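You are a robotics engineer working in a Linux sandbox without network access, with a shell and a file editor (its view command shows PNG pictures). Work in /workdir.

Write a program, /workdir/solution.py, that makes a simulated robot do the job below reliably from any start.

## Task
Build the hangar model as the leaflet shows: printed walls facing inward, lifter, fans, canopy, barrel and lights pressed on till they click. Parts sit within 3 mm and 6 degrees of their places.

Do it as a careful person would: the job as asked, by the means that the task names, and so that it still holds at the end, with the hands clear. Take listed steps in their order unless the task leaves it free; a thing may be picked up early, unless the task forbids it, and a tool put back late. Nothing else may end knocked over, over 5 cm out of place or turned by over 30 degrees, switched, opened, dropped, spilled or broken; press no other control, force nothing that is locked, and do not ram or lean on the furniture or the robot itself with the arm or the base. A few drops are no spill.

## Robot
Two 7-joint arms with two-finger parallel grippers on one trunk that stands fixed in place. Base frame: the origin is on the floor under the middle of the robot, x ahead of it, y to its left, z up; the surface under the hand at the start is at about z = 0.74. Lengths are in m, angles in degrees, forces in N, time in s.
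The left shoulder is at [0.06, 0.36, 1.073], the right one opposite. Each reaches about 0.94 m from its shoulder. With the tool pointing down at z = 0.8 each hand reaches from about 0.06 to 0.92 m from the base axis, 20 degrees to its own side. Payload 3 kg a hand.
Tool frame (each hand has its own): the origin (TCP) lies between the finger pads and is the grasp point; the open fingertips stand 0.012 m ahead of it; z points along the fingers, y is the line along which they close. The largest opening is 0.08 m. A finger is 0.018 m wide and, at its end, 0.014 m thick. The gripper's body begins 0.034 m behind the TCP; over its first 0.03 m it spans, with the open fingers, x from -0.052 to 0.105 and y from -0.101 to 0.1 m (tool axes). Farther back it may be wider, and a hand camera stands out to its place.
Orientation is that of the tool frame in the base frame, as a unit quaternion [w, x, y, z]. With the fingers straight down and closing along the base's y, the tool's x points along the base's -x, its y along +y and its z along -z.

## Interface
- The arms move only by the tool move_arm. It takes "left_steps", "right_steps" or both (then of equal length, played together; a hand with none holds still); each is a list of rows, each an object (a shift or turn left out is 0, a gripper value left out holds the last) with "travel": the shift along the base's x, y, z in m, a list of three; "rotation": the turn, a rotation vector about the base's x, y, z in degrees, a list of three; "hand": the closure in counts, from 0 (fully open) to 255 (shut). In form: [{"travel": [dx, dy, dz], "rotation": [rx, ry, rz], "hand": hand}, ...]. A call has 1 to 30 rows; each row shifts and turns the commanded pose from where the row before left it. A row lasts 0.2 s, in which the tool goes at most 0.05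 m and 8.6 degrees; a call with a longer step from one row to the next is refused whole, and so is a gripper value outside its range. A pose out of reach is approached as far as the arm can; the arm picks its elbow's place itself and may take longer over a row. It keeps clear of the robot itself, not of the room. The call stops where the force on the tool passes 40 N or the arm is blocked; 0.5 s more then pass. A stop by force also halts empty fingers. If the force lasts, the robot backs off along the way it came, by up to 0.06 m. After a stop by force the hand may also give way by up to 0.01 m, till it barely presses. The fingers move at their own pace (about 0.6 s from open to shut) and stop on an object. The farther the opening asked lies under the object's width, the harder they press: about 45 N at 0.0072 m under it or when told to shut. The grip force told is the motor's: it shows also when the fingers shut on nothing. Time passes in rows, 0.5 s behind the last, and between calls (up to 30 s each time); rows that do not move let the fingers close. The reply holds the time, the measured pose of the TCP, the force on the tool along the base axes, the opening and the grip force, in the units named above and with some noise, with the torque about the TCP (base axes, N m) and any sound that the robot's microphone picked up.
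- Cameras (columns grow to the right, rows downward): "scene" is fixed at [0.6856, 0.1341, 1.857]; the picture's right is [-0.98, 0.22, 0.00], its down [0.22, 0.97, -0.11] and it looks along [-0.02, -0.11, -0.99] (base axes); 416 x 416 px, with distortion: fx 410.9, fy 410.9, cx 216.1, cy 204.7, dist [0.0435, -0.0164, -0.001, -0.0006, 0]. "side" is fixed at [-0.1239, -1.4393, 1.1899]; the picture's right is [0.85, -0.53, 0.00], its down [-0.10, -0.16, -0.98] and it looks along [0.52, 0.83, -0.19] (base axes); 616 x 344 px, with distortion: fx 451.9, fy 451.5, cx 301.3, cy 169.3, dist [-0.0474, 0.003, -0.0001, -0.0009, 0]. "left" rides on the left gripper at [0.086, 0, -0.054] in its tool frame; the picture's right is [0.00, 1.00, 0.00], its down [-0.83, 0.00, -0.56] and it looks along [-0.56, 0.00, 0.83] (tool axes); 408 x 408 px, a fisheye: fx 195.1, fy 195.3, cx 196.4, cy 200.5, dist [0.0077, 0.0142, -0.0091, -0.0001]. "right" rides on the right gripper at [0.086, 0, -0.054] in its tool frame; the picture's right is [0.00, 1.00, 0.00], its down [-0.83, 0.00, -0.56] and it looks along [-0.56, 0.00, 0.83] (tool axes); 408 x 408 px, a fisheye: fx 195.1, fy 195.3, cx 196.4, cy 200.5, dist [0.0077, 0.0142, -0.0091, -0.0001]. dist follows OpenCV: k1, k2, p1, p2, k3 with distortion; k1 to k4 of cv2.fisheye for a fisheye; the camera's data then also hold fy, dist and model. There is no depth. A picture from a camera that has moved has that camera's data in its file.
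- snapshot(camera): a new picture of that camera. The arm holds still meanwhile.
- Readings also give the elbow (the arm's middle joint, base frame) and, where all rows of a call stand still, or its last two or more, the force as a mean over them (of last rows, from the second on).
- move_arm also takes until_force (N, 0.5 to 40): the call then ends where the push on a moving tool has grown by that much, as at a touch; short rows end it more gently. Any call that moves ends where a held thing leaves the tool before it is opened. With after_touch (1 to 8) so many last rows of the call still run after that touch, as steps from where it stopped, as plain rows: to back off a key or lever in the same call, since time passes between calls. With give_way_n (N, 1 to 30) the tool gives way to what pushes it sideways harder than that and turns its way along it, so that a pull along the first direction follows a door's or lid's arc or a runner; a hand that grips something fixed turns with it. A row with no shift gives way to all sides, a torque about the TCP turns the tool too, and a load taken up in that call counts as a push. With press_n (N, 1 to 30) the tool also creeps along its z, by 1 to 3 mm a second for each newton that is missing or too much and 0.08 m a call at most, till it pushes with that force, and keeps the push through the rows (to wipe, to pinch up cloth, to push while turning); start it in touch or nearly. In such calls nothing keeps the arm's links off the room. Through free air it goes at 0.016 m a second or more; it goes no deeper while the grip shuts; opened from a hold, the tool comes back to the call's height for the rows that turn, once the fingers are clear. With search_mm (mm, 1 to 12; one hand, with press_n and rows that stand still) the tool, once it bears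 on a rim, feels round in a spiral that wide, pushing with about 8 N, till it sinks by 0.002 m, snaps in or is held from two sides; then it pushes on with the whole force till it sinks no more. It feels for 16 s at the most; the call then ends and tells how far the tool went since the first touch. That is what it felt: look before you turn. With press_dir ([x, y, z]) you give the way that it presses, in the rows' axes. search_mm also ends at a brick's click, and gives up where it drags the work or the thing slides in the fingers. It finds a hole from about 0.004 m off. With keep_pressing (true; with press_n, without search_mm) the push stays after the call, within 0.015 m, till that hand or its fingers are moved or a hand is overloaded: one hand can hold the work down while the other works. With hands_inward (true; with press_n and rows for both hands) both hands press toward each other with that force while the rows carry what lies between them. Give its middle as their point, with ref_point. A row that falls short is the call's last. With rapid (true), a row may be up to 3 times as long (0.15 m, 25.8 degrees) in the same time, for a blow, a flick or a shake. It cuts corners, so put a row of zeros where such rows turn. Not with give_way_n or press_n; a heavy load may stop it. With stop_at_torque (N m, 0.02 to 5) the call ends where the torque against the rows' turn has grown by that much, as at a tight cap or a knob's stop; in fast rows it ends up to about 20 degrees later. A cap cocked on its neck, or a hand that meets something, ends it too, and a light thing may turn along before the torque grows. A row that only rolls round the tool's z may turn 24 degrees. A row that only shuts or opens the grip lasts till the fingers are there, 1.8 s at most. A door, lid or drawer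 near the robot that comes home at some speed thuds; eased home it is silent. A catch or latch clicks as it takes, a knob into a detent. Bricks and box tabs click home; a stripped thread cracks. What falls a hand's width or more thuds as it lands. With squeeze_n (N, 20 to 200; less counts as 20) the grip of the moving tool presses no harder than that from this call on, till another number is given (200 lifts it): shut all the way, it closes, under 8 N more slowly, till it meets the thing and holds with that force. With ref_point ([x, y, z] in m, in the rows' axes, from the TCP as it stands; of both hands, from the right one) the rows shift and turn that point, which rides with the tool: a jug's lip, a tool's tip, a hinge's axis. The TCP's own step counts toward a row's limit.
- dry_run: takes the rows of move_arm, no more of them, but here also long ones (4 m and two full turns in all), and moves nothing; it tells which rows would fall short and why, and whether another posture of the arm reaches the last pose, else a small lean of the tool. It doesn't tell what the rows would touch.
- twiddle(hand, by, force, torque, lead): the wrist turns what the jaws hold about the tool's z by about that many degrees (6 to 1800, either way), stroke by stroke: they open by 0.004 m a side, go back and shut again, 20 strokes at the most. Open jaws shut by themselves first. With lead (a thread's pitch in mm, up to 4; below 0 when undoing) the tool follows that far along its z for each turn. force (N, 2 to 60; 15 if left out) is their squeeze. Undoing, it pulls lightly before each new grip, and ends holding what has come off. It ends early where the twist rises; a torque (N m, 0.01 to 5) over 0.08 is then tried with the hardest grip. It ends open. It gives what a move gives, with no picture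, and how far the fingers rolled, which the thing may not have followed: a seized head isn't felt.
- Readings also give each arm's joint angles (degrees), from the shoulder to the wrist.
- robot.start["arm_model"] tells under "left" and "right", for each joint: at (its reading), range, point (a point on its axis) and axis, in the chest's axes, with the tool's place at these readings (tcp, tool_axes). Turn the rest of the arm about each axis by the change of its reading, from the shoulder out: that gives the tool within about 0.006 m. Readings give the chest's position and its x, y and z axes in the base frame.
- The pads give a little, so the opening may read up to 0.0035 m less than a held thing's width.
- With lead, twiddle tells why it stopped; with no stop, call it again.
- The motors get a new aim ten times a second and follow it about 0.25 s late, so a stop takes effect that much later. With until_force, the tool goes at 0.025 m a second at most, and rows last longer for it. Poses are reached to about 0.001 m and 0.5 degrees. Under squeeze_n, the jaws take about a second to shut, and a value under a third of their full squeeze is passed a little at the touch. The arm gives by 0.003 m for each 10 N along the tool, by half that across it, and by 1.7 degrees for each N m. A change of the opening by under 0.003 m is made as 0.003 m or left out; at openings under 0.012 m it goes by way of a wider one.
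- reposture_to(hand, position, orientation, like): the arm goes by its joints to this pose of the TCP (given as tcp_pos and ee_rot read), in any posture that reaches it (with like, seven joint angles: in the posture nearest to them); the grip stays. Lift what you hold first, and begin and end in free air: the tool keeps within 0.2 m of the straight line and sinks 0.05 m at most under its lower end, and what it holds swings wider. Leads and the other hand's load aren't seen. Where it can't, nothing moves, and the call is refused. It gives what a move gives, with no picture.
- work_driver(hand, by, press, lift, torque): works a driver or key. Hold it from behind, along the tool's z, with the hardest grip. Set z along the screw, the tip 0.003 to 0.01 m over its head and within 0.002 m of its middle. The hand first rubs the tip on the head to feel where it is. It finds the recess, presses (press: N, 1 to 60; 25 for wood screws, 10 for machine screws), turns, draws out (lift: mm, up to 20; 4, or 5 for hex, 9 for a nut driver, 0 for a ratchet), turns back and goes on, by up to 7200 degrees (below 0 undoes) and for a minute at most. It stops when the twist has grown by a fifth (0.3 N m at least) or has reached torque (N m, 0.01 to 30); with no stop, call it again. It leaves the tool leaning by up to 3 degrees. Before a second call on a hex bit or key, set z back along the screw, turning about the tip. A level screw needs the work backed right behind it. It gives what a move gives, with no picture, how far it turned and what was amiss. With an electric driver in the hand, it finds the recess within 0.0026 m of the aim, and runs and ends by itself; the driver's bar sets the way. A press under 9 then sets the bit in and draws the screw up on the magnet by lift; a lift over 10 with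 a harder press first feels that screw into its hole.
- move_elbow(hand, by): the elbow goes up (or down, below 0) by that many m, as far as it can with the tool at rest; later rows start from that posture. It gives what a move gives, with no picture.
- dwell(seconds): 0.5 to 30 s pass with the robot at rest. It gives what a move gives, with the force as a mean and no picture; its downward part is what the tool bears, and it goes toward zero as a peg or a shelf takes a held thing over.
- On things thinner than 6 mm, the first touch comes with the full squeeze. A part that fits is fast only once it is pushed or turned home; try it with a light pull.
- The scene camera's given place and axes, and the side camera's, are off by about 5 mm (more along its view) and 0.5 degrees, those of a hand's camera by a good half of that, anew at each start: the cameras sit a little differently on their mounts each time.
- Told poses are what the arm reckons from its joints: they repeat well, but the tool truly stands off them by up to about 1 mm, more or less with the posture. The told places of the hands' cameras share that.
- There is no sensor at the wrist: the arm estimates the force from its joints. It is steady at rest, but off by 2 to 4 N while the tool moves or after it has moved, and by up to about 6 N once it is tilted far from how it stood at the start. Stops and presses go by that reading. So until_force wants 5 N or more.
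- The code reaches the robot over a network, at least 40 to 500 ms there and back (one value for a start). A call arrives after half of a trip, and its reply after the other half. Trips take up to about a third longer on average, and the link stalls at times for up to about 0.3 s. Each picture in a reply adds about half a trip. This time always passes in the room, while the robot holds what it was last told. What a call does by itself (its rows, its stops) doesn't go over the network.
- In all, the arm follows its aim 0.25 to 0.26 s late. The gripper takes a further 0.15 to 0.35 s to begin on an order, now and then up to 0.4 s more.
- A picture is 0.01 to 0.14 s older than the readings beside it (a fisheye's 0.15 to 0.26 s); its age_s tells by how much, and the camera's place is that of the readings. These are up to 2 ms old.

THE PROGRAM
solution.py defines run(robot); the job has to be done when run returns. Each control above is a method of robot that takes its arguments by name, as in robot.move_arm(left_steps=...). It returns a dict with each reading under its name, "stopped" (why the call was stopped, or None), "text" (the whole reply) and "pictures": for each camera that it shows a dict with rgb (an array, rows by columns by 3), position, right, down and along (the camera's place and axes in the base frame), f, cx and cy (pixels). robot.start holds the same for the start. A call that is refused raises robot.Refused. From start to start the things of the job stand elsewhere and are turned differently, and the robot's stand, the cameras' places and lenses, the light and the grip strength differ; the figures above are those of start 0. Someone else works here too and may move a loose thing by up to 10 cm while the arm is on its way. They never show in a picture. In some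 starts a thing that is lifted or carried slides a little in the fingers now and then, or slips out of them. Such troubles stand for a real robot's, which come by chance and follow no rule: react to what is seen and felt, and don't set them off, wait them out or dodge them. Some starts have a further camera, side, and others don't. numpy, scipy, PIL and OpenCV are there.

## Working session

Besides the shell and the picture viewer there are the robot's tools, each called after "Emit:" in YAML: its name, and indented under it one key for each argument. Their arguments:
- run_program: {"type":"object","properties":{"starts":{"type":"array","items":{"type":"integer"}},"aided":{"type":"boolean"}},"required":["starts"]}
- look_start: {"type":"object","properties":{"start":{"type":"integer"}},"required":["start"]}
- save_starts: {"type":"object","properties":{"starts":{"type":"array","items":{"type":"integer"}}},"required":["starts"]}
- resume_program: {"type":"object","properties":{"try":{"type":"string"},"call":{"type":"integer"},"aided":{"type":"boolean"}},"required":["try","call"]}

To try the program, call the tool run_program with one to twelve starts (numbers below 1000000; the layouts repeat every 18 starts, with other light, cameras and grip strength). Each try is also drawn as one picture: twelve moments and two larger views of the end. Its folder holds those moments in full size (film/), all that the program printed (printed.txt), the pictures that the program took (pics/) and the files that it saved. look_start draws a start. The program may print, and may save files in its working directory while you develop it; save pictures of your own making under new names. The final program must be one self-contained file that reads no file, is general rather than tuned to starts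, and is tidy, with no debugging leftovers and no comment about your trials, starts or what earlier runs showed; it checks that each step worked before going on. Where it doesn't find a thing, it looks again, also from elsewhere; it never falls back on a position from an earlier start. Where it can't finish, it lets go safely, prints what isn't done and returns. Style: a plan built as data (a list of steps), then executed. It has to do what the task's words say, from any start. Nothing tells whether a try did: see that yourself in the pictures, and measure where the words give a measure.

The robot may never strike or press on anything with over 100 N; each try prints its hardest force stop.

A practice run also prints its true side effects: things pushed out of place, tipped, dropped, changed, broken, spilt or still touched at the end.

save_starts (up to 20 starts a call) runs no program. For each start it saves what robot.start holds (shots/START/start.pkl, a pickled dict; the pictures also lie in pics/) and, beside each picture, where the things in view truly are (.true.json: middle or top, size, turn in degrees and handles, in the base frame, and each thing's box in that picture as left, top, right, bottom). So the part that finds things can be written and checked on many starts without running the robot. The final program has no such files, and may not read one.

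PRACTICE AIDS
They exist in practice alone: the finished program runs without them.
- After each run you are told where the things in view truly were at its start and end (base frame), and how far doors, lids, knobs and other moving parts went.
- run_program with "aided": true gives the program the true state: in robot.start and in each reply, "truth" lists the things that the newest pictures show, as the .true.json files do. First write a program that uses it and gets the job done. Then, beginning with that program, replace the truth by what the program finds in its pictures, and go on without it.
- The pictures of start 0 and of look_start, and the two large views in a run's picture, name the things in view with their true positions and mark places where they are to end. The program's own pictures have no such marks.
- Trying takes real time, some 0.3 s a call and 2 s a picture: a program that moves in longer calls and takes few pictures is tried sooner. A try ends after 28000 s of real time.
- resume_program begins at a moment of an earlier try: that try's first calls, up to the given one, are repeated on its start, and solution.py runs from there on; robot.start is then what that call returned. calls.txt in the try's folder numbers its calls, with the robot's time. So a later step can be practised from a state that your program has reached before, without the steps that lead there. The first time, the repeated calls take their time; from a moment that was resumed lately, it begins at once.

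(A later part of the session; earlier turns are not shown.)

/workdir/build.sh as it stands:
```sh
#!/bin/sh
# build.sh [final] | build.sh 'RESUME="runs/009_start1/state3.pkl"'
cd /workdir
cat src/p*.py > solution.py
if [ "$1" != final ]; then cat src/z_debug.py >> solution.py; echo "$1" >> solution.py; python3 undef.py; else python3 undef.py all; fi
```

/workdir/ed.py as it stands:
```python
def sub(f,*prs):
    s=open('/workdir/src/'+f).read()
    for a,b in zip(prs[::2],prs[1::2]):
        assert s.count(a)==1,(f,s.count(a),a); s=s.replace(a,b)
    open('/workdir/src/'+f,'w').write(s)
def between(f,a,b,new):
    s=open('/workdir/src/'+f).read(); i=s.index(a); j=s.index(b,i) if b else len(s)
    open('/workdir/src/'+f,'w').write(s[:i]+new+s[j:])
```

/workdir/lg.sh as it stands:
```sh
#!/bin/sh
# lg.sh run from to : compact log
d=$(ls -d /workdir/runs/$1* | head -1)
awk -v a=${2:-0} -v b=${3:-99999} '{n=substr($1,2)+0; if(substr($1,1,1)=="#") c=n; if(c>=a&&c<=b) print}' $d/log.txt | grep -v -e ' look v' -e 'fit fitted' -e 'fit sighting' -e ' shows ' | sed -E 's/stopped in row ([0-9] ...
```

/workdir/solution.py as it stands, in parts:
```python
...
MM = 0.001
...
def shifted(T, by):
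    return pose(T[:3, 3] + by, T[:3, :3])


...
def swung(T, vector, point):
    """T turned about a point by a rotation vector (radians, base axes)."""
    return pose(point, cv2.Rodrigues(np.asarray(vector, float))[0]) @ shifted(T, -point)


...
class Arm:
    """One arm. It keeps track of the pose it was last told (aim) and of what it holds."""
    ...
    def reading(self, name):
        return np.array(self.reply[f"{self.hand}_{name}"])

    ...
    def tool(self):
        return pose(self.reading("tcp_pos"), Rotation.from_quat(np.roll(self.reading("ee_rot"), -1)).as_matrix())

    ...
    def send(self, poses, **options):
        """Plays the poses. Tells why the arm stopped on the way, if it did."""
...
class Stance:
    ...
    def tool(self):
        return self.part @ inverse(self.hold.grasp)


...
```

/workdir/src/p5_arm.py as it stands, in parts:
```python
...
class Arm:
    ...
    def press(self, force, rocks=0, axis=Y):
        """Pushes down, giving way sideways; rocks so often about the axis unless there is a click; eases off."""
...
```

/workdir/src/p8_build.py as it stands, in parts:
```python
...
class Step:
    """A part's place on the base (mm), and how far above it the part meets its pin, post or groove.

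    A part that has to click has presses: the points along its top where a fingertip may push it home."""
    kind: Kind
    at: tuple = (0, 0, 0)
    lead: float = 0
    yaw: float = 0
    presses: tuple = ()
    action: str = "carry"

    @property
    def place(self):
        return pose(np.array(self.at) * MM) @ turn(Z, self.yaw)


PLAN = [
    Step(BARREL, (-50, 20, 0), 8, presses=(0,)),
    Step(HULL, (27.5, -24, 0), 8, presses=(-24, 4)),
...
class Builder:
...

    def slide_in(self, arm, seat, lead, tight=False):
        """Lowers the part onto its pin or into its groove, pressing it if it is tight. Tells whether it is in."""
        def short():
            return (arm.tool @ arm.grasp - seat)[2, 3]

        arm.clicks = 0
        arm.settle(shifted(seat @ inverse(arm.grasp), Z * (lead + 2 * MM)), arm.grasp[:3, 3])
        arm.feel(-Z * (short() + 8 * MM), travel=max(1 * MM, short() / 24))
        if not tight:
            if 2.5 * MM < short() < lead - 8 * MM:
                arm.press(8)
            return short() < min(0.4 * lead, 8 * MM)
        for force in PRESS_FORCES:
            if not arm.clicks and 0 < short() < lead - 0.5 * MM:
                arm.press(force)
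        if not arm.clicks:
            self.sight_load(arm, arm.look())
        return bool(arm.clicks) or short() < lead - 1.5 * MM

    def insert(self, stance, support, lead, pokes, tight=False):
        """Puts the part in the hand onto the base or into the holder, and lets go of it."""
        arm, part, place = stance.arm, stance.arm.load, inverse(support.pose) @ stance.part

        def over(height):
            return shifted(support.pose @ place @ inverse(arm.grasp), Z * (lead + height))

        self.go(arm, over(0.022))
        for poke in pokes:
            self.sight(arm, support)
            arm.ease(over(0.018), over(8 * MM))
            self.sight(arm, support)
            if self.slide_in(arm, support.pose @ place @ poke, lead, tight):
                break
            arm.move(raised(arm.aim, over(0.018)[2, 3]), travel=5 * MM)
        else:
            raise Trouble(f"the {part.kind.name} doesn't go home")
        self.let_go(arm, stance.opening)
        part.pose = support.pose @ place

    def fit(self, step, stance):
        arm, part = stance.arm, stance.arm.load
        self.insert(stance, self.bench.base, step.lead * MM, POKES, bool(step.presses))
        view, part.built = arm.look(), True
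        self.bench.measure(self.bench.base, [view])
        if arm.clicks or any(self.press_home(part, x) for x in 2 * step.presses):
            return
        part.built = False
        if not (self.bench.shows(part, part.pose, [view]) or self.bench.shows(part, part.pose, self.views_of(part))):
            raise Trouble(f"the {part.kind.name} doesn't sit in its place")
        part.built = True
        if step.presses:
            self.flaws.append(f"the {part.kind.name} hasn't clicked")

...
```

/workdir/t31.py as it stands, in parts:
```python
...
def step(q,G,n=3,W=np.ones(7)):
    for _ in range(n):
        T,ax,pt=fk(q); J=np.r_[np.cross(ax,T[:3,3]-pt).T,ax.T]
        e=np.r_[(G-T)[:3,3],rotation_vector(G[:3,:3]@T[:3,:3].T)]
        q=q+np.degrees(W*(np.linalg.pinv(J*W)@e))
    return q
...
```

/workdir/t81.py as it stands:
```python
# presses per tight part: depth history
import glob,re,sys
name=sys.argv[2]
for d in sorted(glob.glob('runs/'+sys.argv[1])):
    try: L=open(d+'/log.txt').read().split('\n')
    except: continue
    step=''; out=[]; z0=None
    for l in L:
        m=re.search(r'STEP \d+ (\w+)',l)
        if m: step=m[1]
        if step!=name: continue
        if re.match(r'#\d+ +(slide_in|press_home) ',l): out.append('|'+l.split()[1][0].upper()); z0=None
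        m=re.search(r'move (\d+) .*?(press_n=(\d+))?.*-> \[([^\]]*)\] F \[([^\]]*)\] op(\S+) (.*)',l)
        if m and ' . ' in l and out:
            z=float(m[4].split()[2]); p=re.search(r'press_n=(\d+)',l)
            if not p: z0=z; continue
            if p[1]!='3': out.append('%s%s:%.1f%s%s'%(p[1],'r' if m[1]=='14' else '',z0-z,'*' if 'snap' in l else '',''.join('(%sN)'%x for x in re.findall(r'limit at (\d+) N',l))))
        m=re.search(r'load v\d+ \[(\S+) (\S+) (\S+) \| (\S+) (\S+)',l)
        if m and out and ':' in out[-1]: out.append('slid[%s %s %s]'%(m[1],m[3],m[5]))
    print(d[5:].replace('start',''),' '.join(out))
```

```bash
cd /workdir && paste /tmp/k_barrel.txt /tmp/k_lifter.txt /tmp/k_fan.txt /tmp/k_canopy.txt /tmp/k_light.txt | tr -s ' \t' ' '; cat x_press.py | head -40
```

```text
036_122 14 21 14,14 21 21,21
036_123 21 21 21 14 21,21
036_124 21 28 14,14 30r 21,21
036_125 21 28(40N) 14,21 21 28,28
036_126 21 21 14,14 14 28
036_127 28 21 14 28 21,21
036_128 21 30 14,14 30r 28,28
040_130 14 28 14 30r(53N) 21,21
040_131 21 30 14 30r(49N) 21,28
040_132 21 21 14 28 21,28
040_133 14 28 14,14 30r 21,21
040_134 21 21 14,14 30r 30,21
040_135 21 21 14,14 21 -
040_136 21 21 14,14 30r(58N) 21,21
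041_137 28 28(50N) 14 - 21,14
041_138 28 21 14,14 30r(71N) 21,21
041_139 28 30 14,14 30r(57N) 14,28
041_147 21 28 21,14 30r(51N) 28,21
041_149 28 28 14,14 30r(52N) 28,21
041_150 21 30 14,14 21 21,14
041_153 21 28 14,14 30(40N) 28,21

import pickle
def run(robot):
    np.set_printoptions(precision=1, suppress=True)
    if robot.start["clock"] < 1: return elbows(robot)
    arm = Arm(robot, "left")
    def say(tag, look=True):
        r = arm.reply; t = ""
        if look:
            t = [(t["centre"], t["tilt"]) for t in robot.snapshot(camera="left")["truth"] if "light" in t["name"] and t["centre"][1] > 0.1]
        print(tag, arm.tool[:3, 3] / MM, arm.reading("ft_force"), r.get("heard"), r["stopped"], t)
    def mv(rows, **k): arm.command(left_steps=rows, **k)
    dn = lambda mm, n: [{"travel": [0, 0, -mm * MM]}] * n
    mv(dn(1, 20), until_force=8); say("touch")
    for f in (15, 22, 30, 30):
        mv([{}] * 6, press_n=f, give_way_n=2); say("press%d" % f)
        if arm.clicks: break
    print(arm.reply["text"][-400:])

def elbows(robot):
    data = []; rng = np.random.default_rng(0)
    arm = Arm(robot, "right")
    def rec(kind, x): data.append((kind, x, arm.reading("joint angles"), arm.reading("elbow"), arm.tool, arm.reply["stopped"]))
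    rec("start", robot.start["arm_model"])
    for k in range(40):
        while True:
            T = tool_pose((rng.uniform(0.35, 0.72), rng.uniform(-0.5, -0.05), rng.uniform(0.97, 1.03)), rng.uniform(-180, 180), rng.choice([0, 0, 30, 50, -40]))
            if arm.strain(T) < 9: break
        poses = arm.between(arm.aim, T); n = rng.choice([3, 30])
        for j in range(0, len(poses), n):
            s = arm.send(poses[j:j + n]); rec("move", poses[j:j + n])
            if s: print(k, s[:150]); break
        if k % 5 == 3:
            arm.send([arm.aim] * 20); rec("still", None)
        if k % 5 == 4:
            arm.reply = robot.move_elbow(hand="right", by=0.2); rec("elbow", arm.reply["text"])
    pickle.dump(data, open("elbow.pkl", "wb"))
```

```bash
cd /workdir; ./lg.sh 041_start138 252 272 150 | grep " \. \|slide_in\|press_home"; ./lg.sh 041_start147 290 304 150 | grep "press_n";  ./lg.sh 041_start149 230 244 150 | grep "press_n"
```

```text
#253 . r 9 [ -0.1 -0.06 -14.06] uf=11 -> [ 639.3 -122.2 820.5] F [-1.7, 1.9, -0.8] op25.2 
#254 slide_in right (638.7 -122.0 786.0 y-89.9 t0.2) 0.008 True
#255 . r 7 [-0.4 0.03 -6.19] uf=11 -> [ 639.6 -122.4 814.5] F [-0.9, 2.2, -0.3] op25.2 
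#256 . r 9 [-0.63 0.21 -0.17] uf=11 -> [ 638.8 -122.1 814. ] F [-1.3, 0.1, -0.8] op25.2 
#257 . r 9 [ 0.06 -0.04 0.19] uf=11 -> [ 638.5 -121.8 814.5] F [-2.4, 0.9, -0.7] op25.2 
#258 . r 9 [ 0.24 -0.22 -0.11] uf=11 -> [ 639. -122. 814.5] F [-0.6, 0.8, -0.3] op25.2 
#259 . r 19 [ 0. 0. -18.19] uf=8 -> [ 638.8 -121.6 809.7] F [-0.9, 1.2, -0.1] op25.2 STOP11 force
#260 . r 6 [0. 0. 0.] press_n=14  give_way_n=2 -> [ 638.6 -121.7 809.3] F [-1.5, 0.8, 12.3] op25.2 
#261 . r 6 [0. 0. 0.] press_n=3  give_way_n=2 -> [ 638.6 -121.7 809.4] F [0.6, 2.5, 3.0] op25.2 
#262 . r 6 [0. 0. 0.] press_n=21  give_way_n=2 -> [ 638.6 -121.7 809.2] F [-2.0, -0.1, 19.7] op25.2 
#263 . r 6 [0. 0. 0.] press_n=3  give_way_n=2 -> [ 638.6 -121.6 809.4] F [0.4, 2.7, 3.0] op25.2 
#264 . r 6 [0. 0. 0.] press_n=28  give_way_n=2 -> [ 638.7 -121.5 808.9] F [-1.8, 0.5, 26.4] op25.2 
#265 . r 6 [0. 0. 0.] press_n=3  give_way_n=2 -> [ 638.7 -121.5 809.1] F [-0.9, 0.5, 5.1] op25.2 
#267 . r 4 [0. 0. 0.] hand=121 -> [ 638.8 -121.5 809.2] F [-0.5, 1.6, -0.7] op42.2 
#268 . r 7 [ 0. 0. 48.] -> [ 637.5 -122.1 855. ] F [-1.2, 0.3, -1.3] op42.2 
#269 press_home canopy(638.6 -121.8 786.0 y-90.0 t0.1) -3
#270 . r 4 [0. 0. 0.] hand=255 -> [ 637.5 -122.1 854.9] F [-1.2, 0.5, -1.3] op0.0 
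#271 . r 9 [ -0.05 2.7 -20.64] -> [ 637.9 -119.8 834. ] F [-1.1, 1.2, -0.6] op0.0 
#272 . r 4 [ 0.75 1. -4.54] uf=11 -> [ 638.8 -118.6 829.1] F [-1.7, 1.5, -1.1] op0.0 
#297 . r 6 [0. 0. 0.] press_n=14  give_way_n=2 -> [689.1 -71.3 810. ] F [-2.2, 0.8, 13.9] op19.2 
#298 . r 6 [0. 0. 0.] press_n=3  give_way_n=2 -> [688.9 -71.3 810.1] F [3.0, 1.9, 2.4] op19.2 
#299 . r 6 [0. 0. 0.] press_n=21  give_way_n=2 -> [688.8 -71.4 809.9] F [0.4, 0.7, 19.7] op19.2 
#300 . r 6 [0. 0. 0.] press_n=3  give_way_n=2 -> [688.9 -71.4 810.1] F [3.5, 1.5, 2.4] op19.2 
#301 . r 6 [0. 0. 0.] press_n=28  give_way_n=2 -> [688.8 -71.4 809.8] F [-0.3, -0.7, 28.0] op19.2 
#302 . r 6 [0. 0. 0.] press_n=3  give_way_n=2 -> [689. -71.4 810. ] F [0.5, -0.1, 5.7] op19.2 
#236 . r 6 [0. 0. 0.] press_n=14  give_way_n=2 -> [739.1 -20.7 809.9] F [-1.4, -0.7, 13.4] op18.9 
#237 . r 6 [0. 0. 0.] press_n=3  give_way_n=2 -> [739. -20.7 810. ] F [1.6, 2.2, 3.5] op18.9 
#238 . r 6 [0. 0. 0.] press_n=21  give_way_n=2 -> [739. -20.8 809.8] F [-1.6, -1.2, 20.5] op18.9 
#239 . r 6 [0. 0. 0.] press_n=3  give_way_n=2 -> [738.9 -20.7 809.9] F [3.7, 2.1, 3.1] op18.9 
#240 . r 6 [0. 0. 0.] press_n=28  give_way_n=2 -> [739. -20.6 809.6] F [-2.1, -1.2, 27.2] op18.9 
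#241 . r 6 [0. 0. 0.] press_n=3  give_way_n=2 -> [738.9 -20.8 809.6] F [3.9, 1.4, 4.2] op18.9 
```

```bash
cd /workdir && cat > x_press.py <<'EOF'

def run(robot):
    np.set_printoptions(precision=1, suppress=True)
    arm = Arm(robot, "right")
    def push(n, angles, axis, sink=0):
        poses = [shifted(swung(arm.aim, axis * np.radians(a), arm.aim[:3, 3]), -Z * sink * MM * (k + 1)) for k, a in enumerate(angles)]
        s = arm.send(poses, press_n=n, press_dir=[0, 0, -1], give_way_n=2)
        print(n, axis, sink, len(angles), arm.tool[:3, 3] / MM, arm.reading("ft_force"), arm.reply.get("heard"), (s or "")[:85])
    rock = (1, 2, 3, 3, 2, 1, 0, -1, -2, -3, -3, -2, -1, 0)
    for n, angles, axis, sink in ((22, 6 * (0,), X, 0), (22, rock, X, 0), (22, rock, Y, 0), (26, rock, X, 0), (26, rock, Y, 0), (30, rock, X, 0), (30, rock, Y, 0), (30, 4 * (0,), X, 0.6), (30, 4 * (0,), X, 1.2)):
        if not arm.clicks: push(n, angles, axis, sink)
    push(3, 6 * (0,), X)
EOF
./build.sh final >/dev/null; cat x_press.py >> solution.py
```

```text
(no output)
```

Emit:
resume_program:
  try: "041_start138"
  call: 265
  aided: true

```text
start 138: the program ran to its end; ended at 637 s after 4 calls; force stops 0; side effects: hangar canopy is still touched; picture: runs/042_start138/film.png
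truly, at the start (base frame, m): grooved pillar middle [0.528, 0.022, 0.785], turned -38.0 degrees; grooved pillar middle [0.682, 0.299, 0.785], turned 76.0 degrees; grooved pillar middle [0.54, -0.112, 0.785], turned 171.0 degrees; grooved pillar middle [0.562, 0.362, 0.751], turned 19.0 degrees; door wall panel middle [0.646, 0.185, 0.79], turned -90.0 degrees; pipe wall panel middle [0.698, 0.185, 0.79], turned -90.0 degrees; window wall panel middle [0.75, 0.185, 0.79], turned -90.0 degrees; corner rail middle [0.735, -0.365, 0.755], turned -90.0 degrees; warning light middle [0.502, -0.086, 0.75], turned 41.0 degrees; warning light middle [0.662, -0.541, 0.748], turned -73.0 degrees; lifter hull middle [0.578, -0.302, 0.763], turned -90.0 degrees; cockpit canopy middle [0.549, -0.223, 0.757], turned -36.0 degrees; fuel barrel middle [0.748, -0.528, 0.751], turned -94.0 degrees; lift fan middle [0.589, -0.366, 0.756], turned 77.0 degrees; lift fan middle [0.591, -0.486, 0.756], turned 131.0 degrees; slotted wall holder middle [0.698, 0.185, 0.76], turned -90.0 degrees
truly, at the end (base frame, m): grooved pillar middle [0.528, 0.022, 0.785], turned -38.0 degrees; grooved pillar middle [0.682, 0.299, 0.785], turned 76.0 degrees; grooved pillar middle [0.54, -0.112, 0.785], turned 171.0 degrees; grooved pillar middle [0.562, 0.362, 0.751], turned 19.0 degrees; door wall panel middle [0.646, 0.185, 0.79], turned -90.0 degrees; pipe wall panel middle [0.698, 0.185, 0.79], turned -90.0 degrees; window wall panel middle [0.75, 0.185, 0.79], turned -90.0 degrees; corner rail middle [0.735, -0.365, 0.755], turned -90.0 degrees; warning light middle [0.502, -0.086, 0.75], turned 41.0 degrees; warning light middle [0.662, -0.541, 0.748], turned -73.0 degrees; lifter hull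 middle [0.639, -0.117, 0.779], turned -90.0 degrees; cockpit canopy middle [0.639, -0.122, 0.793], turned -91.0 degrees; fuel barrel middle [0.683, -0.04, 0.781], turned -18.0 degrees; lift fan middle [0.598, -0.1, 0.777], turned 89.0 degrees; lift fan middle [0.68, -0.1, 0.777], turned -42.0 degrees; hangar base middle [0.663, -0.09, 0.802], turned -90.0 degrees
22 [1. 0. 0.] 0 6 [ 638.7 -121.9  808.9] [-2.   1.3 21.9] None 
22 [1. 0. 0.] 0 14 [ 638.8 -121.9  802.5] [-3.   2.9 21. ] snap 
3 [1. 0. 0.] 0 6 [ 638.8 -121.9  802.6] [-1.7  1.6  3.6] None
```

```bash
cd /workdir; tail -3 solution.py | cut -c1-80
```

```text
    for n, angles, axis, sink in ((22, 6 * (0,), X, 0), (22, rock, X, 0), (22, r
        if not arm.clicks: push(n, angles, axis, sink)
    push(3, 6 * (0,), X)
```

Emit:
resume_program:
  try: "041_start149"
  call: 241
  aided: true

```text
start 149: the program ran to its end; ended at 503 s after 4 calls; force stops 0; side effects: hangar canopy is still touched; picture: runs/043_start149/film.png
truly, at the start (base frame, m): grooved pillar middle [0.546, 0.313, 0.751], turned 25.0 degrees; grooved pillar middle [0.639, 0.001, 0.785], turned 54.0 degrees; grooved pillar middle [0.706, 0.194, 0.785], turned -117.0 degrees; grooved pillar middle [0.616, 0.386, 0.785], turned 98.0 degrees; door wall panel middle [0.746, 0.285, 0.79], turned -90.0 degrees; pipe wall panel middle [0.798, 0.285, 0.79], turned -90.0 degrees; window wall panel middle [0.85, 0.285, 0.79], turned -90.0 degrees; corner rail middle [0.836, -0.265, 0.755], turned -90.0 degrees; warning light middle [0.64, -0.088, 0.76], turned -137.0 degrees; warning light middle [0.653, -0.35, 0.76], turned -90.0 degrees; lifter hull middle [0.626, -0.247, 0.763], turned 17.0 degrees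; cockpit canopy middle [0.679, -0.385, 0.757], turned 162.0 degrees; fuel barrel middle [0.803, -0.34, 0.765], turned -90.0 degrees; lift fan middle [0.718, -0.29, 0.756], turned -90.0 degrees; lift fan middle [0.71, -0.211, 0.756], turned -75.0 degrees; slotted wall holder middle [0.798, 0.285, 0.76], turned -90.0 degrees
truly, at the end (base frame, m): grooved pillar middle [0.546, 0.313, 0.751], turned 25.0 degrees; grooved pillar middle [0.639, 0.001, 0.785], turned 54.0 degrees; grooved pillar middle [0.706, 0.194, 0.785], turned -117.0 degrees; grooved pillar middle [0.616, 0.386, 0.785], turned 98.0 degrees; door wall panel middle [0.746, 0.285, 0.79], turned -90.0 degrees; pipe wall panel middle [0.798, 0.285, 0.79], turned -90.0 degrees; window wall panel middle [0.85, 0.285, 0.79], turned -90.0 degrees; corner rail middle [0.836, -0.265, 0.755], turned -90.0 degrees; warning light middle [0.64, -0.088, 0.76], turned -137.0 degrees; warning light middle [0.653, -0.35, 0.76], turned -90.0 degrees; lifter hull middle [0.739, -0.017, 0.779], turned -90.0 degrees; cockpit canopy middle [0.739, -0.021, 0.793], turned -90.0 degrees; fuel barrel middle [0.783, 0.06, 0.781], turned -101.0 degrees; lift fan middle [0.78, 0.0, 0.778], turned 80.0 degrees; lift fan middle [0.698, 0.0, 0.778], turned -77.0 degrees; hangar base middle [0.763, 0.01, 0.802], turned -90.0 degrees
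22 [1. 0. 0.] 0 6 [738.8 -20.8 809.3] [ 0.4  0.5 20.8] None 
22 [1. 0. 0.] 0 14 [738.9 -21.1 805.1] [ 2.4  3.3 20.5] snap 
3 [1. 0. 0.] 0 6 [738.8 -21.2 805.4] [5.  3.  1.4] None
```

```bash
cd /workdir && cat > e1.py <<'EOF'
from ed import *
import re
s=open('src/p8_build.py').read()
s=s.replace('presses=','pins=').replace('2 * step.presses','2 * step.pins').replace('if step.presses:','if step.pins:').replace('bool(step.presses)','len(step.pins)').replace('    presses: tuple = ()','    pins: tuple = ()')
open('src/p8_build.py','w').write(s)
sub('p8_build.py','''A part that has to click has presses: the points along its top where a fingertip may push it home.''','''A part that has to click has pins: for each, the point along its top where a fingertip may push it home.''',
'''    def slide_in(self, arm, seat, lead, tight=False):
        """Lowers the part onto its pin or into its groove, pressing it if it is tight. Tells whether it is in."""
''','''    def slide_in(self, arm, seat, lead, pins=0):
        """Lowers the part onto its post or into its groove, or presses it onto so many pins. Tells whether it is in.

        On two pins a part jams easily, so there it is rocked under the push."""
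''','''        if not tight:
''','''        if not pins:
''','''                arm.press(force)
''','''                arm.press(force, pins - 1, seat[:3, 1])
''','lead, pokes, tight=False','lead, pokes, pins=0','poke, lead, tight)','poke, lead, pins)')
EOF
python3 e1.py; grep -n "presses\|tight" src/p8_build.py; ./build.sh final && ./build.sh
```

```text
369:        """Lowers the part onto its post or into its groove, or presses it onto so many pins. Tells whether it is in.
unused globals ['finger_shape', 'run']
unused methods ['carry', 'draw_nearer', 'square_pillars']
long lines []
```

```bash
cd /workdir && ls && wc -l solution.py && tail -5 solution.py && cat build.sh
```

```text
bo.py
build.sh
cam.py
cmp28.py
d13.sh
data.py
dev.py
e1.py
ed.py
lg.sh
mont.py
pfit.py
pics
rect.py
runs
rv.py
shots
sm.sh
solution.py
src
src_025
src_033
src_036
src_slot
start0
t1.py
t10.py
t11.py
t12.py
t13.py
t14.py
t15.py
t16.py
t17.py
t18.py
t19.py
t2.py
t20.py
t21.py
t22.py
t23.py
t24.py
t25.py
t26.py
t27.py
t28.py
t29.py
t3.py
t30.py
t31.py
t32.py
t33.py
t34.py
t35.py
t36.py
t37.py
t38.py
t39.py
t4.py
t40.py
t41.py
t42.py
t43.py
t44.py
t45.py
t46.py
t47.py
t48.py
t49.py
t5.py
t50.py
t51.py
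t52.py
t53.py
t54.py
t55.py
t56.py
t57.py
t58.py
t59.py
t6.py
t60.py
t61.py
t62.py
t63.py
t64.py
t65.py
t66.py
t67.py
t68.py
t69.py
t7.py
t70.py
t71.py
t72.py
t73.py
t74.py
t75.py
t76.py
t77.py
t78.py
t79.py
t8.py
t80.py
t81.py
t9.py
tt.py
undef.py
v
x_press.py
xlib.py
2569 solution.py
    finally:
        open("log.txt", "w").write("\n".join(LOG)); [dump(VIEWS[k:k + 100], "views%s.pkl" % (k // 100 or "")) for k in range(0, len(VIEWS), 100)]
        if DBG.get("builder"): dump(DBG["builder"], "end.pkl")
        print("calls", DBG["calls"], "views", len(VIEWS), "clock", DBG["clock"], "real %.0f cpu %.0f" % (time.time() - t0, time.process_time()))

#!/bin/sh
# build.sh [final] | build.sh 'RESUME="runs/009_start1/state3.pkl"'
cd /workdir
cat src/p*.py > solution.py
if [ "$1" != final ]; then cat src/z_debug.py >> solution.py; echo "$1" >> solution.py; python3 undef.py; else python3 undef.py all; fi
```

Emit:
run_program:
  starts: [154,155,156,157,158,159,160]

```text
start 154: the program ran to its end; ended at 1547 s after 694 calls; force stops 0; side effects: none; picture: runs/044_start154/film.png
truly, at the start (base frame, m): grooved pillar middle [0.588, 0.287, 0.785], turned -63.0 degrees; grooved pillar middle [0.544, -0.007, 0.785], turned -31.0 degrees; grooved pillar middle [0.53, 0.191, 0.785], turned -84.0 degrees; grooved pillar middle [0.54, -0.056, 0.785], turned -85.0 degrees; door wall panel middle [0.646, 0.185, 0.79], turned -90.0 degrees; pipe wall panel middle [0.698, 0.185, 0.79], turned -90.0 degrees; window wall panel middle [0.75, 0.185, 0.79], turned -90.0 degrees; corner rail middle [0.736, -0.365, 0.755], turned -90.0 degrees; warning light middle [0.735, -0.501, 0.748], turned -7.0 degrees; warning light middle [0.611, -0.395, 0.76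], turned 171.0 degrees; lifter hull middle [0.573, -0.292, 0.763], turned -100.0 degrees; cockpit canopy middle [0.625, -0.507, 0.753], turned -90.0 degrees; fuel barrel middle [0.862, -0.44, 0.751], turned -54.0 degrees; lift fan middle [0.548, -0.196, 0.756], turned 44.0 degrees; lift fan middle [0.618, -0.45, 0.756], turned -90.0 degrees; slotted wall holder middle [0.698, 0.185, 0.76], turned -90.0 degrees
truly, at the end (base frame, m): grooved pillar middle [0.723, 0.005, 0.801], turned -91.0 degrees; grooved pillar middle [0.628, 0.005, 0.801], turned -90.0 degrees; grooved pillar middle [0.723, -0.185, 0.801], turned 179.0 degrees; grooved pillar middle [0.723, -0.09, 0.801], turned -88.0 degrees; door wall panel middle [0.723, -0.137, 0.8], turned -90.0 degrees; pipe wall panel middle [0.675, 0.004, 0.8], turned 0.0 degrees; window wall panel middle [0.723, -0.043, 0.8], turned -90.0 degrees; corner rail middle [0.676, -0.09, 0.841], turned -90.0 degrees; warning light middle [0.628, 0.005, 0.856], turned 148.0 degrees; warning light middle [0.723, -0.185, 0.856], turned -177.0 degrees; lifter hull middle [0.639, -0.117, 0.779], turned -90.0 degrees; cockpit canopy middle [0.639, -0.122, 0.793], turned -90.0 degrees; fuel barrel middle [0.683, -0.04, 0.781], turned 11.0 degrees; lift fan middle [0.598, -0.1, 0.778], turned 31.0 degrees; lift fan middle [0.68, -0.1, 0.777], turned 98.0 degrees
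#628 trouble: the fingers missed the light
The hangar is built.
calls 694 views 183 clock 1546.6 real 2177 cpu 257

start 155: the program ran to its end; ended at 1477 s after 644 calls; force stops 0; side effects: none; picture: runs/044_start155/film.png
truly, at the start (base frame, m): grooved pillar middle [0.862, 0.193, 0.751], turned 169.0 degrees; grooved pillar middle [0.527, 0.115, 0.785], turned -6.0 degrees; grooved pillar middle [0.621, 0.343, 0.785], turned 178.0 degrees; grooved pillar middle [0.528, 0.013, 0.785], turned -99.0 degrees; door wall panel middle [0.646, 0.235, 0.79], turned -90.0 degrees; pipe wall panel middle [0.698, 0.235, 0.79], turned -90.0 degrees; window wall panel middle [0.75, 0.235, 0.79], turned -90.0 degrees; corner rail middle [0.761, -0.494, 0.75], turned -45.0 degrees; warning light middle [0.561, -0.206, 0.76], turned -70.0 degrees; warning light middle [0.631, -0.296, 0.76], turned -95.0 degrees; lifter hull middle [0.505, -0.104, 0.762], turned 14.0 degrees; cockpit canopy middle [0.614, -0.252, 0.757], turned 72.0 degrees; fuel barrel middle [0.636, -0.204, 0.761], turned 63.0 degrees; lift fan middle [0.782, -0.34, 0.756], turned -77.0 degrees; lift fan middle [0.582, -0.435, 0.756], turned 60.0 degrees; slotted wall holder middle [0.698, 0.235, 0.76], turned -90.0 degrees
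truly, at the end (base frame, m): grooved pillar middle [0.723, -0.135, 0.801], turned -90.0 degrees; grooved pillar middle [0.723, -0.04, 0.801], turned -89.0 degrees; grooved pillar middle [0.628, 0.054, 0.801], turned 180.0 degrees; grooved pillar middle [0.723, 0.054, 0.801], turned -89.0 degrees; door wall panel middle [0.723, -0.088, 0.8], turned -90.0 degrees; pipe wall panel middle [0.676, 0.054, 0.8], turned 0.0 degrees; window wall panel middle [0.723, 0.007, 0.8], turned -90.0 degrees; corner rail middle [0.676, -0.04, 0.841], turned -90.0 degrees; warning light middle [0.628, 0.055, 0.856], turned -56.0 degrees; warning light middle [0.723, -0.135, 0.856], turned -77.0 degrees; lifter hull middle [0.639, -0.068, 0.779], turned -90.0 degrees; cockpit canopy middle [0.639, -0.072, 0.793], turned -90.0 degrees; fuel barrel middle [0.683, 0.01, 0.781], turned 34.0 degrees; lift fan middle [0.598, -0.05, 0.778], turned -60.0 degrees; lift fan middle [0.68, -0.05, 0.778], turned -109.0 degrees; slotted wall holder middle [0.698, 0.235, 0.76], turned -90.0 degrees
The hangar is built.
calls 644 views 168 clock 1477.0 real 2066 cpu 243

start 156: the program ran to its end; ended at 1724 s after 738 calls; force stops 0; side effects: none; picture: runs/044_start156/film.png
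truly, at the start (base frame, m): grooved pillar middle [0.528, 0.022, 0.785], turned -38.0 degrees; grooved pillar middle [0.682, 0.299, 0.785], turned 76.0 degrees; grooved pillar middle [0.54, -0.112, 0.785], turned 171.0 degrees; grooved pillar middle [0.562, 0.362, 0.751], turned 19.0 degrees; door wall panel middle [0.646, 0.185, 0.79], turned -90.0 degrees; pipe wall panel middle [0.698, 0.185, 0.79], turned -90.0 degrees; window wall panel middle [0.75, 0.185, 0.79], turned -90.0 degrees; corner rail middle [0.736, -0.365, 0.755], turned -90.0 degrees; warning light middle [0.502, -0.086, 0.75], turned 41.0 degrees; warning light middle [0.662, -0.541, 0.748], turned -73.0 degrees; lifter hull middle [0.578, -0.302, 0.763], turned -90.0 degrees; cockpit canopy middle [0.549, -0.223, 0.757], turned -36.0 degrees; fuel barrel middle [0.748, -0.528, 0.751], turned -94.0 degrees; lift fan middle [0.589, -0.366, 0.756], turned 77.0 degrees; lift fan middle [0.591, -0.486, 0.756], turned 131.0 degrees; slotted wall holder middle [0.698, 0.185, 0.76], turned -90.0 degrees
truly, at the end (base frame, m): grooved pillar middle [0.628, 0.005, 0.801], turned -1.0 degrees; grooved pillar middle [0.723, 0.005, 0.801], turned 90.0 degrees; grooved pillar middle [0.723, -0.09, 0.801], turned 180.0 degrees; grooved pillar middle [0.723, -0.184, 0.801], turned 90.0 degrees; door wall panel middle [0.723, -0.137, 0.8], turned -90.0 degrees; pipe wall panel middle [0.675, 0.005, 0.8], turned 0.0 degrees; window wall panel middle [0.723, -0.043, 0.8], turned -90.0 degrees; corner rail middle [0.676, -0.09, 0.841], turned -90.0 degrees; warning light middle [0.723, -0.185, 0.856], turned 47.0 degrees; warning light middle [0.628, 0.005, 0.856], turned -37.0 degrees; lifter hull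 middle [0.639, -0.117, 0.779], turned -90.0 degrees; cockpit canopy middle [0.639, -0.121, 0.793], turned -90.0 degrees; fuel barrel middle [0.683, -0.04, 0.781], turned 151.0 degrees; lift fan middle [0.598, -0.099, 0.777], turned 93.0 degrees; lift fan middle [0.68, -0.099, 0.778], turned -42.0 degrees
#440 trouble: the right arm: stopped in row 9 (right hand): the held thing left the tool; the commanded 
The hangar is built.
calls 738 views 202 clock 1724.4 real 2252 cpu 258

start 157: the program ran to its end; ended at 1343 s after 649 calls; force stops 0; side effects: none; picture: runs/044_start157/film.png
truly, at the start (base frame, m): grooved pillar middle [0.561, 0.15, 0.751], turned -100.0 degrees; grooved pillar middle [0.739, 0.171, 0.785], turned -99.0 degrees; grooved pillar middle [0.907, 0.359, 0.785], turned 150.0 degrees; grooved pillar middle [0.675, 0.285, 0.785], turned 30.0 degrees; door wall panel middle [0.746, 0.285, 0.79], turned -90.0 degrees; pipe wall panel middle [0.798, 0.285, 0.79], turned -90.0 degrees; window wall panel middle [0.85, 0.285, 0.79], turned -90.0 degrees; corner rail middle [0.836, -0.265, 0.755], turned -90.0 degrees; warning light middle [0.751, -0.137, 0.76], turned -44.0 degrees; warning light middle [0.684, -0.375, 0.76], turned 107.0 degrees; lifter hull middle [0.618, -0.203, 0.763], turned 3.0 degrees; cockpit canopy middle [0.736, -0.364, 0.757], turned 1.0 degrees; fuel barrel middle [0.803, -0.34, 0.765], turned -90.0 degrees; lift fan middle [0.636, -0.03, 0.756], turned -14.0 degrees; lift fan middle [0.72, -0.314, 0.756], turned 22.0 degrees; slotted wall holder middle [0.798, 0.285, 0.76], turned -90.0 degrees
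truly, at the end (base frame, m): grooved pillar middle [0.784, -0.086, 0.801], turned -90.0 degrees; grooved pillar middle [0.783, 0.104, 0.801], turned -90.0 degrees; grooved pillar middle [0.783, 0.009, 0.801], turned -179.0 degrees; grooved pillar middle [0.688, 0.103, 0.801], turned 0.0 degrees; door wall panel middle [0.783, -0.039, 0.8], turned -90.0 degrees; pipe wall panel middle [0.735, 0.103, 0.8], turned 0.0 degrees; window wall panel middle [0.782, 0.056, 0.8], turned -90.0 degrees; corner rail middle [0.736, 0.009, 0.841], turned -90.0 degrees; warning light middle [0.784, -0.086, 0.856], turned -103.0 degrees; warning light middle [0.688, 0.103, 0.856], turned 157.0 degrees; lifter hull middle [0.7, -0.019, 0.779], turned -90.0 degrees; cockpit canopy middle [0.7, -0.023, 0.793], turned -90.0 degrees; fuel barrel middle [0.743, 0.059, 0.781], turned -94.0 degrees; lift fan middle [0.659, -0.001, 0.778], turned -26.0 degrees; lift fan middle [0.741, -0.001, 0.777], turned -159.0 degrees
The hangar is built.
calls 649 views 168 clock 1343.0 real 1993 cpu 208

start 158: the program ran to its end; ended at 1489 s after 693 calls; force stops 0; side effects: none; picture: runs/044_start158/film.png
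truly, at the start (base frame, m): grooved pillar middle [0.715, 0.283, 0.785], turned -36.0 degrees; grooved pillar middle [0.613, 0.309, 0.785], turned 141.0 degrees; grooved pillar middle [0.454, 0.245, 0.751], turned 32.0 degrees; grooved pillar middle [0.534, 0.228, 0.785], turned -44.0 degrees; door wall panel middle [0.646, 0.185, 0.79], turned -90.0 degrees; pipe wall panel middle [0.698, 0.185, 0.79], turned -90.0 degrees; window wall panel middle [0.75, 0.185, 0.79], turned -90.0 degrees; corner rail middle [0.736, -0.365, 0.755], turned -90.0 degrees; warning light middle [0.601, -0.234, 0.76], turned 32.0 degrees; warning light middle [0.493, -0.161, 0.748], turned 93.0 degrees; lifter hull middle [0.505, -0.03, 0.762], turned 31.0 degrees; cockpit canopy middle [0.572, -0.428, 0.757], turned -135.0 degrees; fuel barrel middle [0.521, -0.213, 0.761], turned -22.0 degrees; lift fan middle [0.834, -0.344, 0.75], turned 112.0 degrees; lift fan middle [0.647, -0.351, 0.756], turned 65.0 degrees; slotted wall holder middle [0.698, 0.185, 0.76], turned -90.0 degrees
truly, at the end (base frame, m): grooved pillar middle [0.723, 0.005, 0.801], turned -1.0 degrees; grooved pillar middle [0.628, 0.005, 0.801], turned 179.0 degrees; grooved pillar middle [0.723, -0.185, 0.801], turned -1.0 degrees; grooved pillar middle [0.723, -0.09, 0.801], turned 0.0 degrees; door wall panel middle [0.723, -0.138, 0.8], turned -90.0 degrees; pipe wall panel middle [0.676, 0.004, 0.8], turned 0.0 degrees; window wall panel middle [0.723, -0.043, 0.8], turned -90.0 degrees; corner rail middle [0.676, -0.09, 0.841], turned -90.0 degrees; warning light middle [0.723, -0.185, 0.856], turned -33.0 degrees; warning light middle [0.629, 0.005, 0.857], turned 36.0 degrees; lifter hull middle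 [0.639, -0.118, 0.779], turned -90.0 degrees; cockpit canopy middle [0.639, -0.122, 0.793], turned -90.0 degrees; fuel barrel middle [0.683, -0.04, 0.781], turned 16.0 degrees; lift fan middle [0.598, -0.1, 0.778], turned -162.0 degrees; lift fan middle [0.68, -0.1, 0.778], turned -107.0 degrees
#161 trouble: the fan isn't where it was
The hangar is built.
calls 693 views 185 clock 1488.8 real 2037 cpu 233

start 159: the program ran to its end; ended at 1470 s after 651 calls; force stops 0; side effects: none; picture: runs/044_start159/film.png
truly, at the start (base frame, m): grooved pillar middle [0.577, 0.261, 0.785], turned 159.0 degrees; grooved pillar middle [0.807, 0.189, 0.785], turned 102.0 degrees; grooved pillar middle [0.472, -0.067, 0.751], turned 12.0 degrees; grooved pillar middle [0.577, 0.126, 0.785], turned 77.0 degrees; door wall panel middle [0.646, 0.235, 0.79], turned -90.0 degrees; pipe wall panel middle [0.698, 0.235, 0.79], turned -90.0 degrees; window wall panel middle [0.75, 0.235, 0.79], turned -90.0 degrees; corner rail middle [0.735, -0.315, 0.755], turned -90.0 degrees; warning light middle [0.551, -0.383, 0.76], turned 152.0 degrees; warning light middle [0.561, -0.189, 0.76], turned -163.0 degrees; lifter hull middle [0.581, -0.267, 0.763], turned 73.0 degrees; cockpit canopy middle [0.824, -0.383, 0.753], turned -17.0 degrees; fuel barrel middle [0.735, -0.456, 0.755], turned -120.0 degrees; lift fan middle [0.639, -0.385, 0.756], turned -96.0 degrees; lift fan middle [0.599, -0.415, 0.756], turned -123.0 degrees; slotted wall holder middle [0.698, 0.235, 0.76], turned -90.0 degrees
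truly, at the end (base frame, m): grooved pillar middle [0.723, 0.053, 0.801], turned 180.0 degrees; grooved pillar middle [0.723, -0.041, 0.801], turned 90.0 degrees; grooved pillar middle [0.723, -0.136, 0.801], turned -2.0 degrees; grooved pillar middle [0.629, 0.054, 0.801], turned 89.0 degrees; door wall panel middle [0.723, -0.089, 0.8], turned -90.0 degrees; pipe wall panel middle [0.676, 0.053, 0.8], turned -1.0 degrees; window wall panel middle [0.723, 0.006, 0.8], turned -90.0 degrees; corner rail middle [0.676, -0.041, 0.841], turned -90.0 degrees; warning light middle [0.629, 0.054, 0.856], turned -177.0 degrees; warning light middle [0.723, -0.136, 0.856], turned -175.0 degrees; lifter hull middle [0.639, -0.068, 0.779], turned -90.0 degrees; cockpit canopy middle [0.639, -0.073, 0.793], turned -90.0 degrees; fuel barrel middle [0.684, 0.009, 0.782], turned -152.0 degrees; lift fan middle [0.68, -0.051, 0.778], turned 93.0 degrees; lift fan middle [0.598, -0.051, 0.778], turned -99.0 degrees; slotted wall holder middle [0.698, 0.235, 0.76], turned -90.0 degrees
The hangar is built.
calls 651 views 172 clock 1469.6 real 1961 cpu 194

start 160: the program ran to its end; ended at 1575 s after 713 calls; force stops 0; side effects: none; picture: runs/044_start160/film.png
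truly, at the start (base frame, m): grooved pillar middle [0.684, 0.376, 0.785], turned 162.0 degrees; grooved pillar middle [0.582, 0.23, 0.785], turned -168.0 degrees; grooved pillar middle [0.643, 0.16, 0.785], turned 158.0 degrees; grooved pillar middle [0.478, 0.233, 0.751], turned -92.0 degrees; door wall panel middle [0.646, 0.285, 0.79], turned -90.0 degrees; pipe wall panel middle [0.698, 0.285, 0.79], turned -90.0 degrees; window wall panel middle [0.75, 0.285, 0.79], turned -90.0 degrees; corner rail middle [0.736, -0.265, 0.755], turned -90.0 degrees; warning light middle [0.65, -0.194, 0.76], turned 158.0 degrees; warning light middle [0.534, -0.116, 0.76], turned 108.0 degrees; lifter hull middle [0.534, -0.207, 0.763], turned -80.0 degrees; cockpit canopy middle [0.551, -0.007, 0.757], turned -65.0 degrees; fuel barrel middle [0.728, -0.501, 0.751], turned -92.0 degrees; lift fan middle [0.634, -0.332, 0.756], turned 35.0 degrees; lift fan middle [0.573, -0.356, 0.756], turned 50.0 degrees; hangar base middle [0.663, 0.01, 0.802], turned -90.0 degrees
truly, at the end (base frame, m): grooved pillar middle [0.629, 0.105, 0.801], turned 180.0 degrees; grooved pillar middle [0.723, 0.105, 0.801], turned 180.0 degrees; grooved pillar middle [0.723, 0.01, 0.801], turned -89.0 degrees; grooved pillar middle [0.723, -0.085, 0.801], turned 90.0 degrees; door wall panel middle [0.723, -0.038, 0.8], turned -90.0 degrees; pipe wall panel middle [0.676, 0.104, 0.8], turned 0.0 degrees; window wall panel middle [0.723, 0.057, 0.8], turned -90.0 degrees; corner rail middle [0.676, 0.01, 0.841], turned -90.0 degrees; warning light middle [0.628, 0.105, 0.856], turned -175.0 degrees; warning light middle [0.723, -0.085, 0.856], turned 106.0 degrees; lifter hull middle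 [0.639, -0.017, 0.779], turned -90.0 degrees; cockpit canopy middle [0.639, -0.022, 0.793], turned -90.0 degrees; fuel barrel middle [0.683, 0.06, 0.781], turned -73.0 degrees; lift fan middle [0.68, 0.0, 0.778], turned -151.0 degrees; lift fan middle [0.598, 0.0, 0.778], turned 65.0 degrees; slotted wall holder middle [0.698, 0.285, 0.76], turned -90.0 degrees
#158 trouble: the barrel isn't where it was
The hangar is built.
calls 713 views 191 clock 1575.1 real 2159 cpu 228
```

```bash
cd /workdir && python3 t81.py '044_*' canopy | cut -c1-260 | head -30; python3 t81.py '044_*' lifter | cut -c1-260 | head -20; grep -h "trouble" runs/044_*/printed.txt | cut -c1-220
```

```text
044_154 |S 14:1.9 14r:4.8*
044_155 |S 14:0.5 14r:1.5 21:2.8 21r:6.5*
044_156 |S 14:1.3 14r:4.1*
044_157 |S 14:0.3 14r:0.3 21:0.4 21r:5.0*
044_158 |S 14:0.4 14r:4.8*
044_159 |S 14:0.3 14r:5.0*
044_160 |S 14:0.4 14r:1.5 21:2.6 21r:5.6*
044_154 |S 14:0.4 14r:3.5 21:5.1*
044_155 |S 14:0.4 14r:3.4 21:4.7*
044_156 |S 14:0.8 14r:4.9 21:5.0 21r:6.5 slid[-0.06 2.06 3.57] |P 30:1.2
044_157 |S 14:1.0 14r:3.6 21:5.3*
044_158 |S 14:1.1 14r:4.4*
044_159 |S 14:1.5 14r:4.8*
044_160 |S 14:0.2 14r:2.7 21:4.9*
#628 trouble: the fingers missed the light
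#440 trouble: the right arm: stopped in row 9 (right hand): the held thing left the tool; the commanded 
#161 trouble: the fan isn't where it was
#158 trouble: the barrel isn't where it was
```

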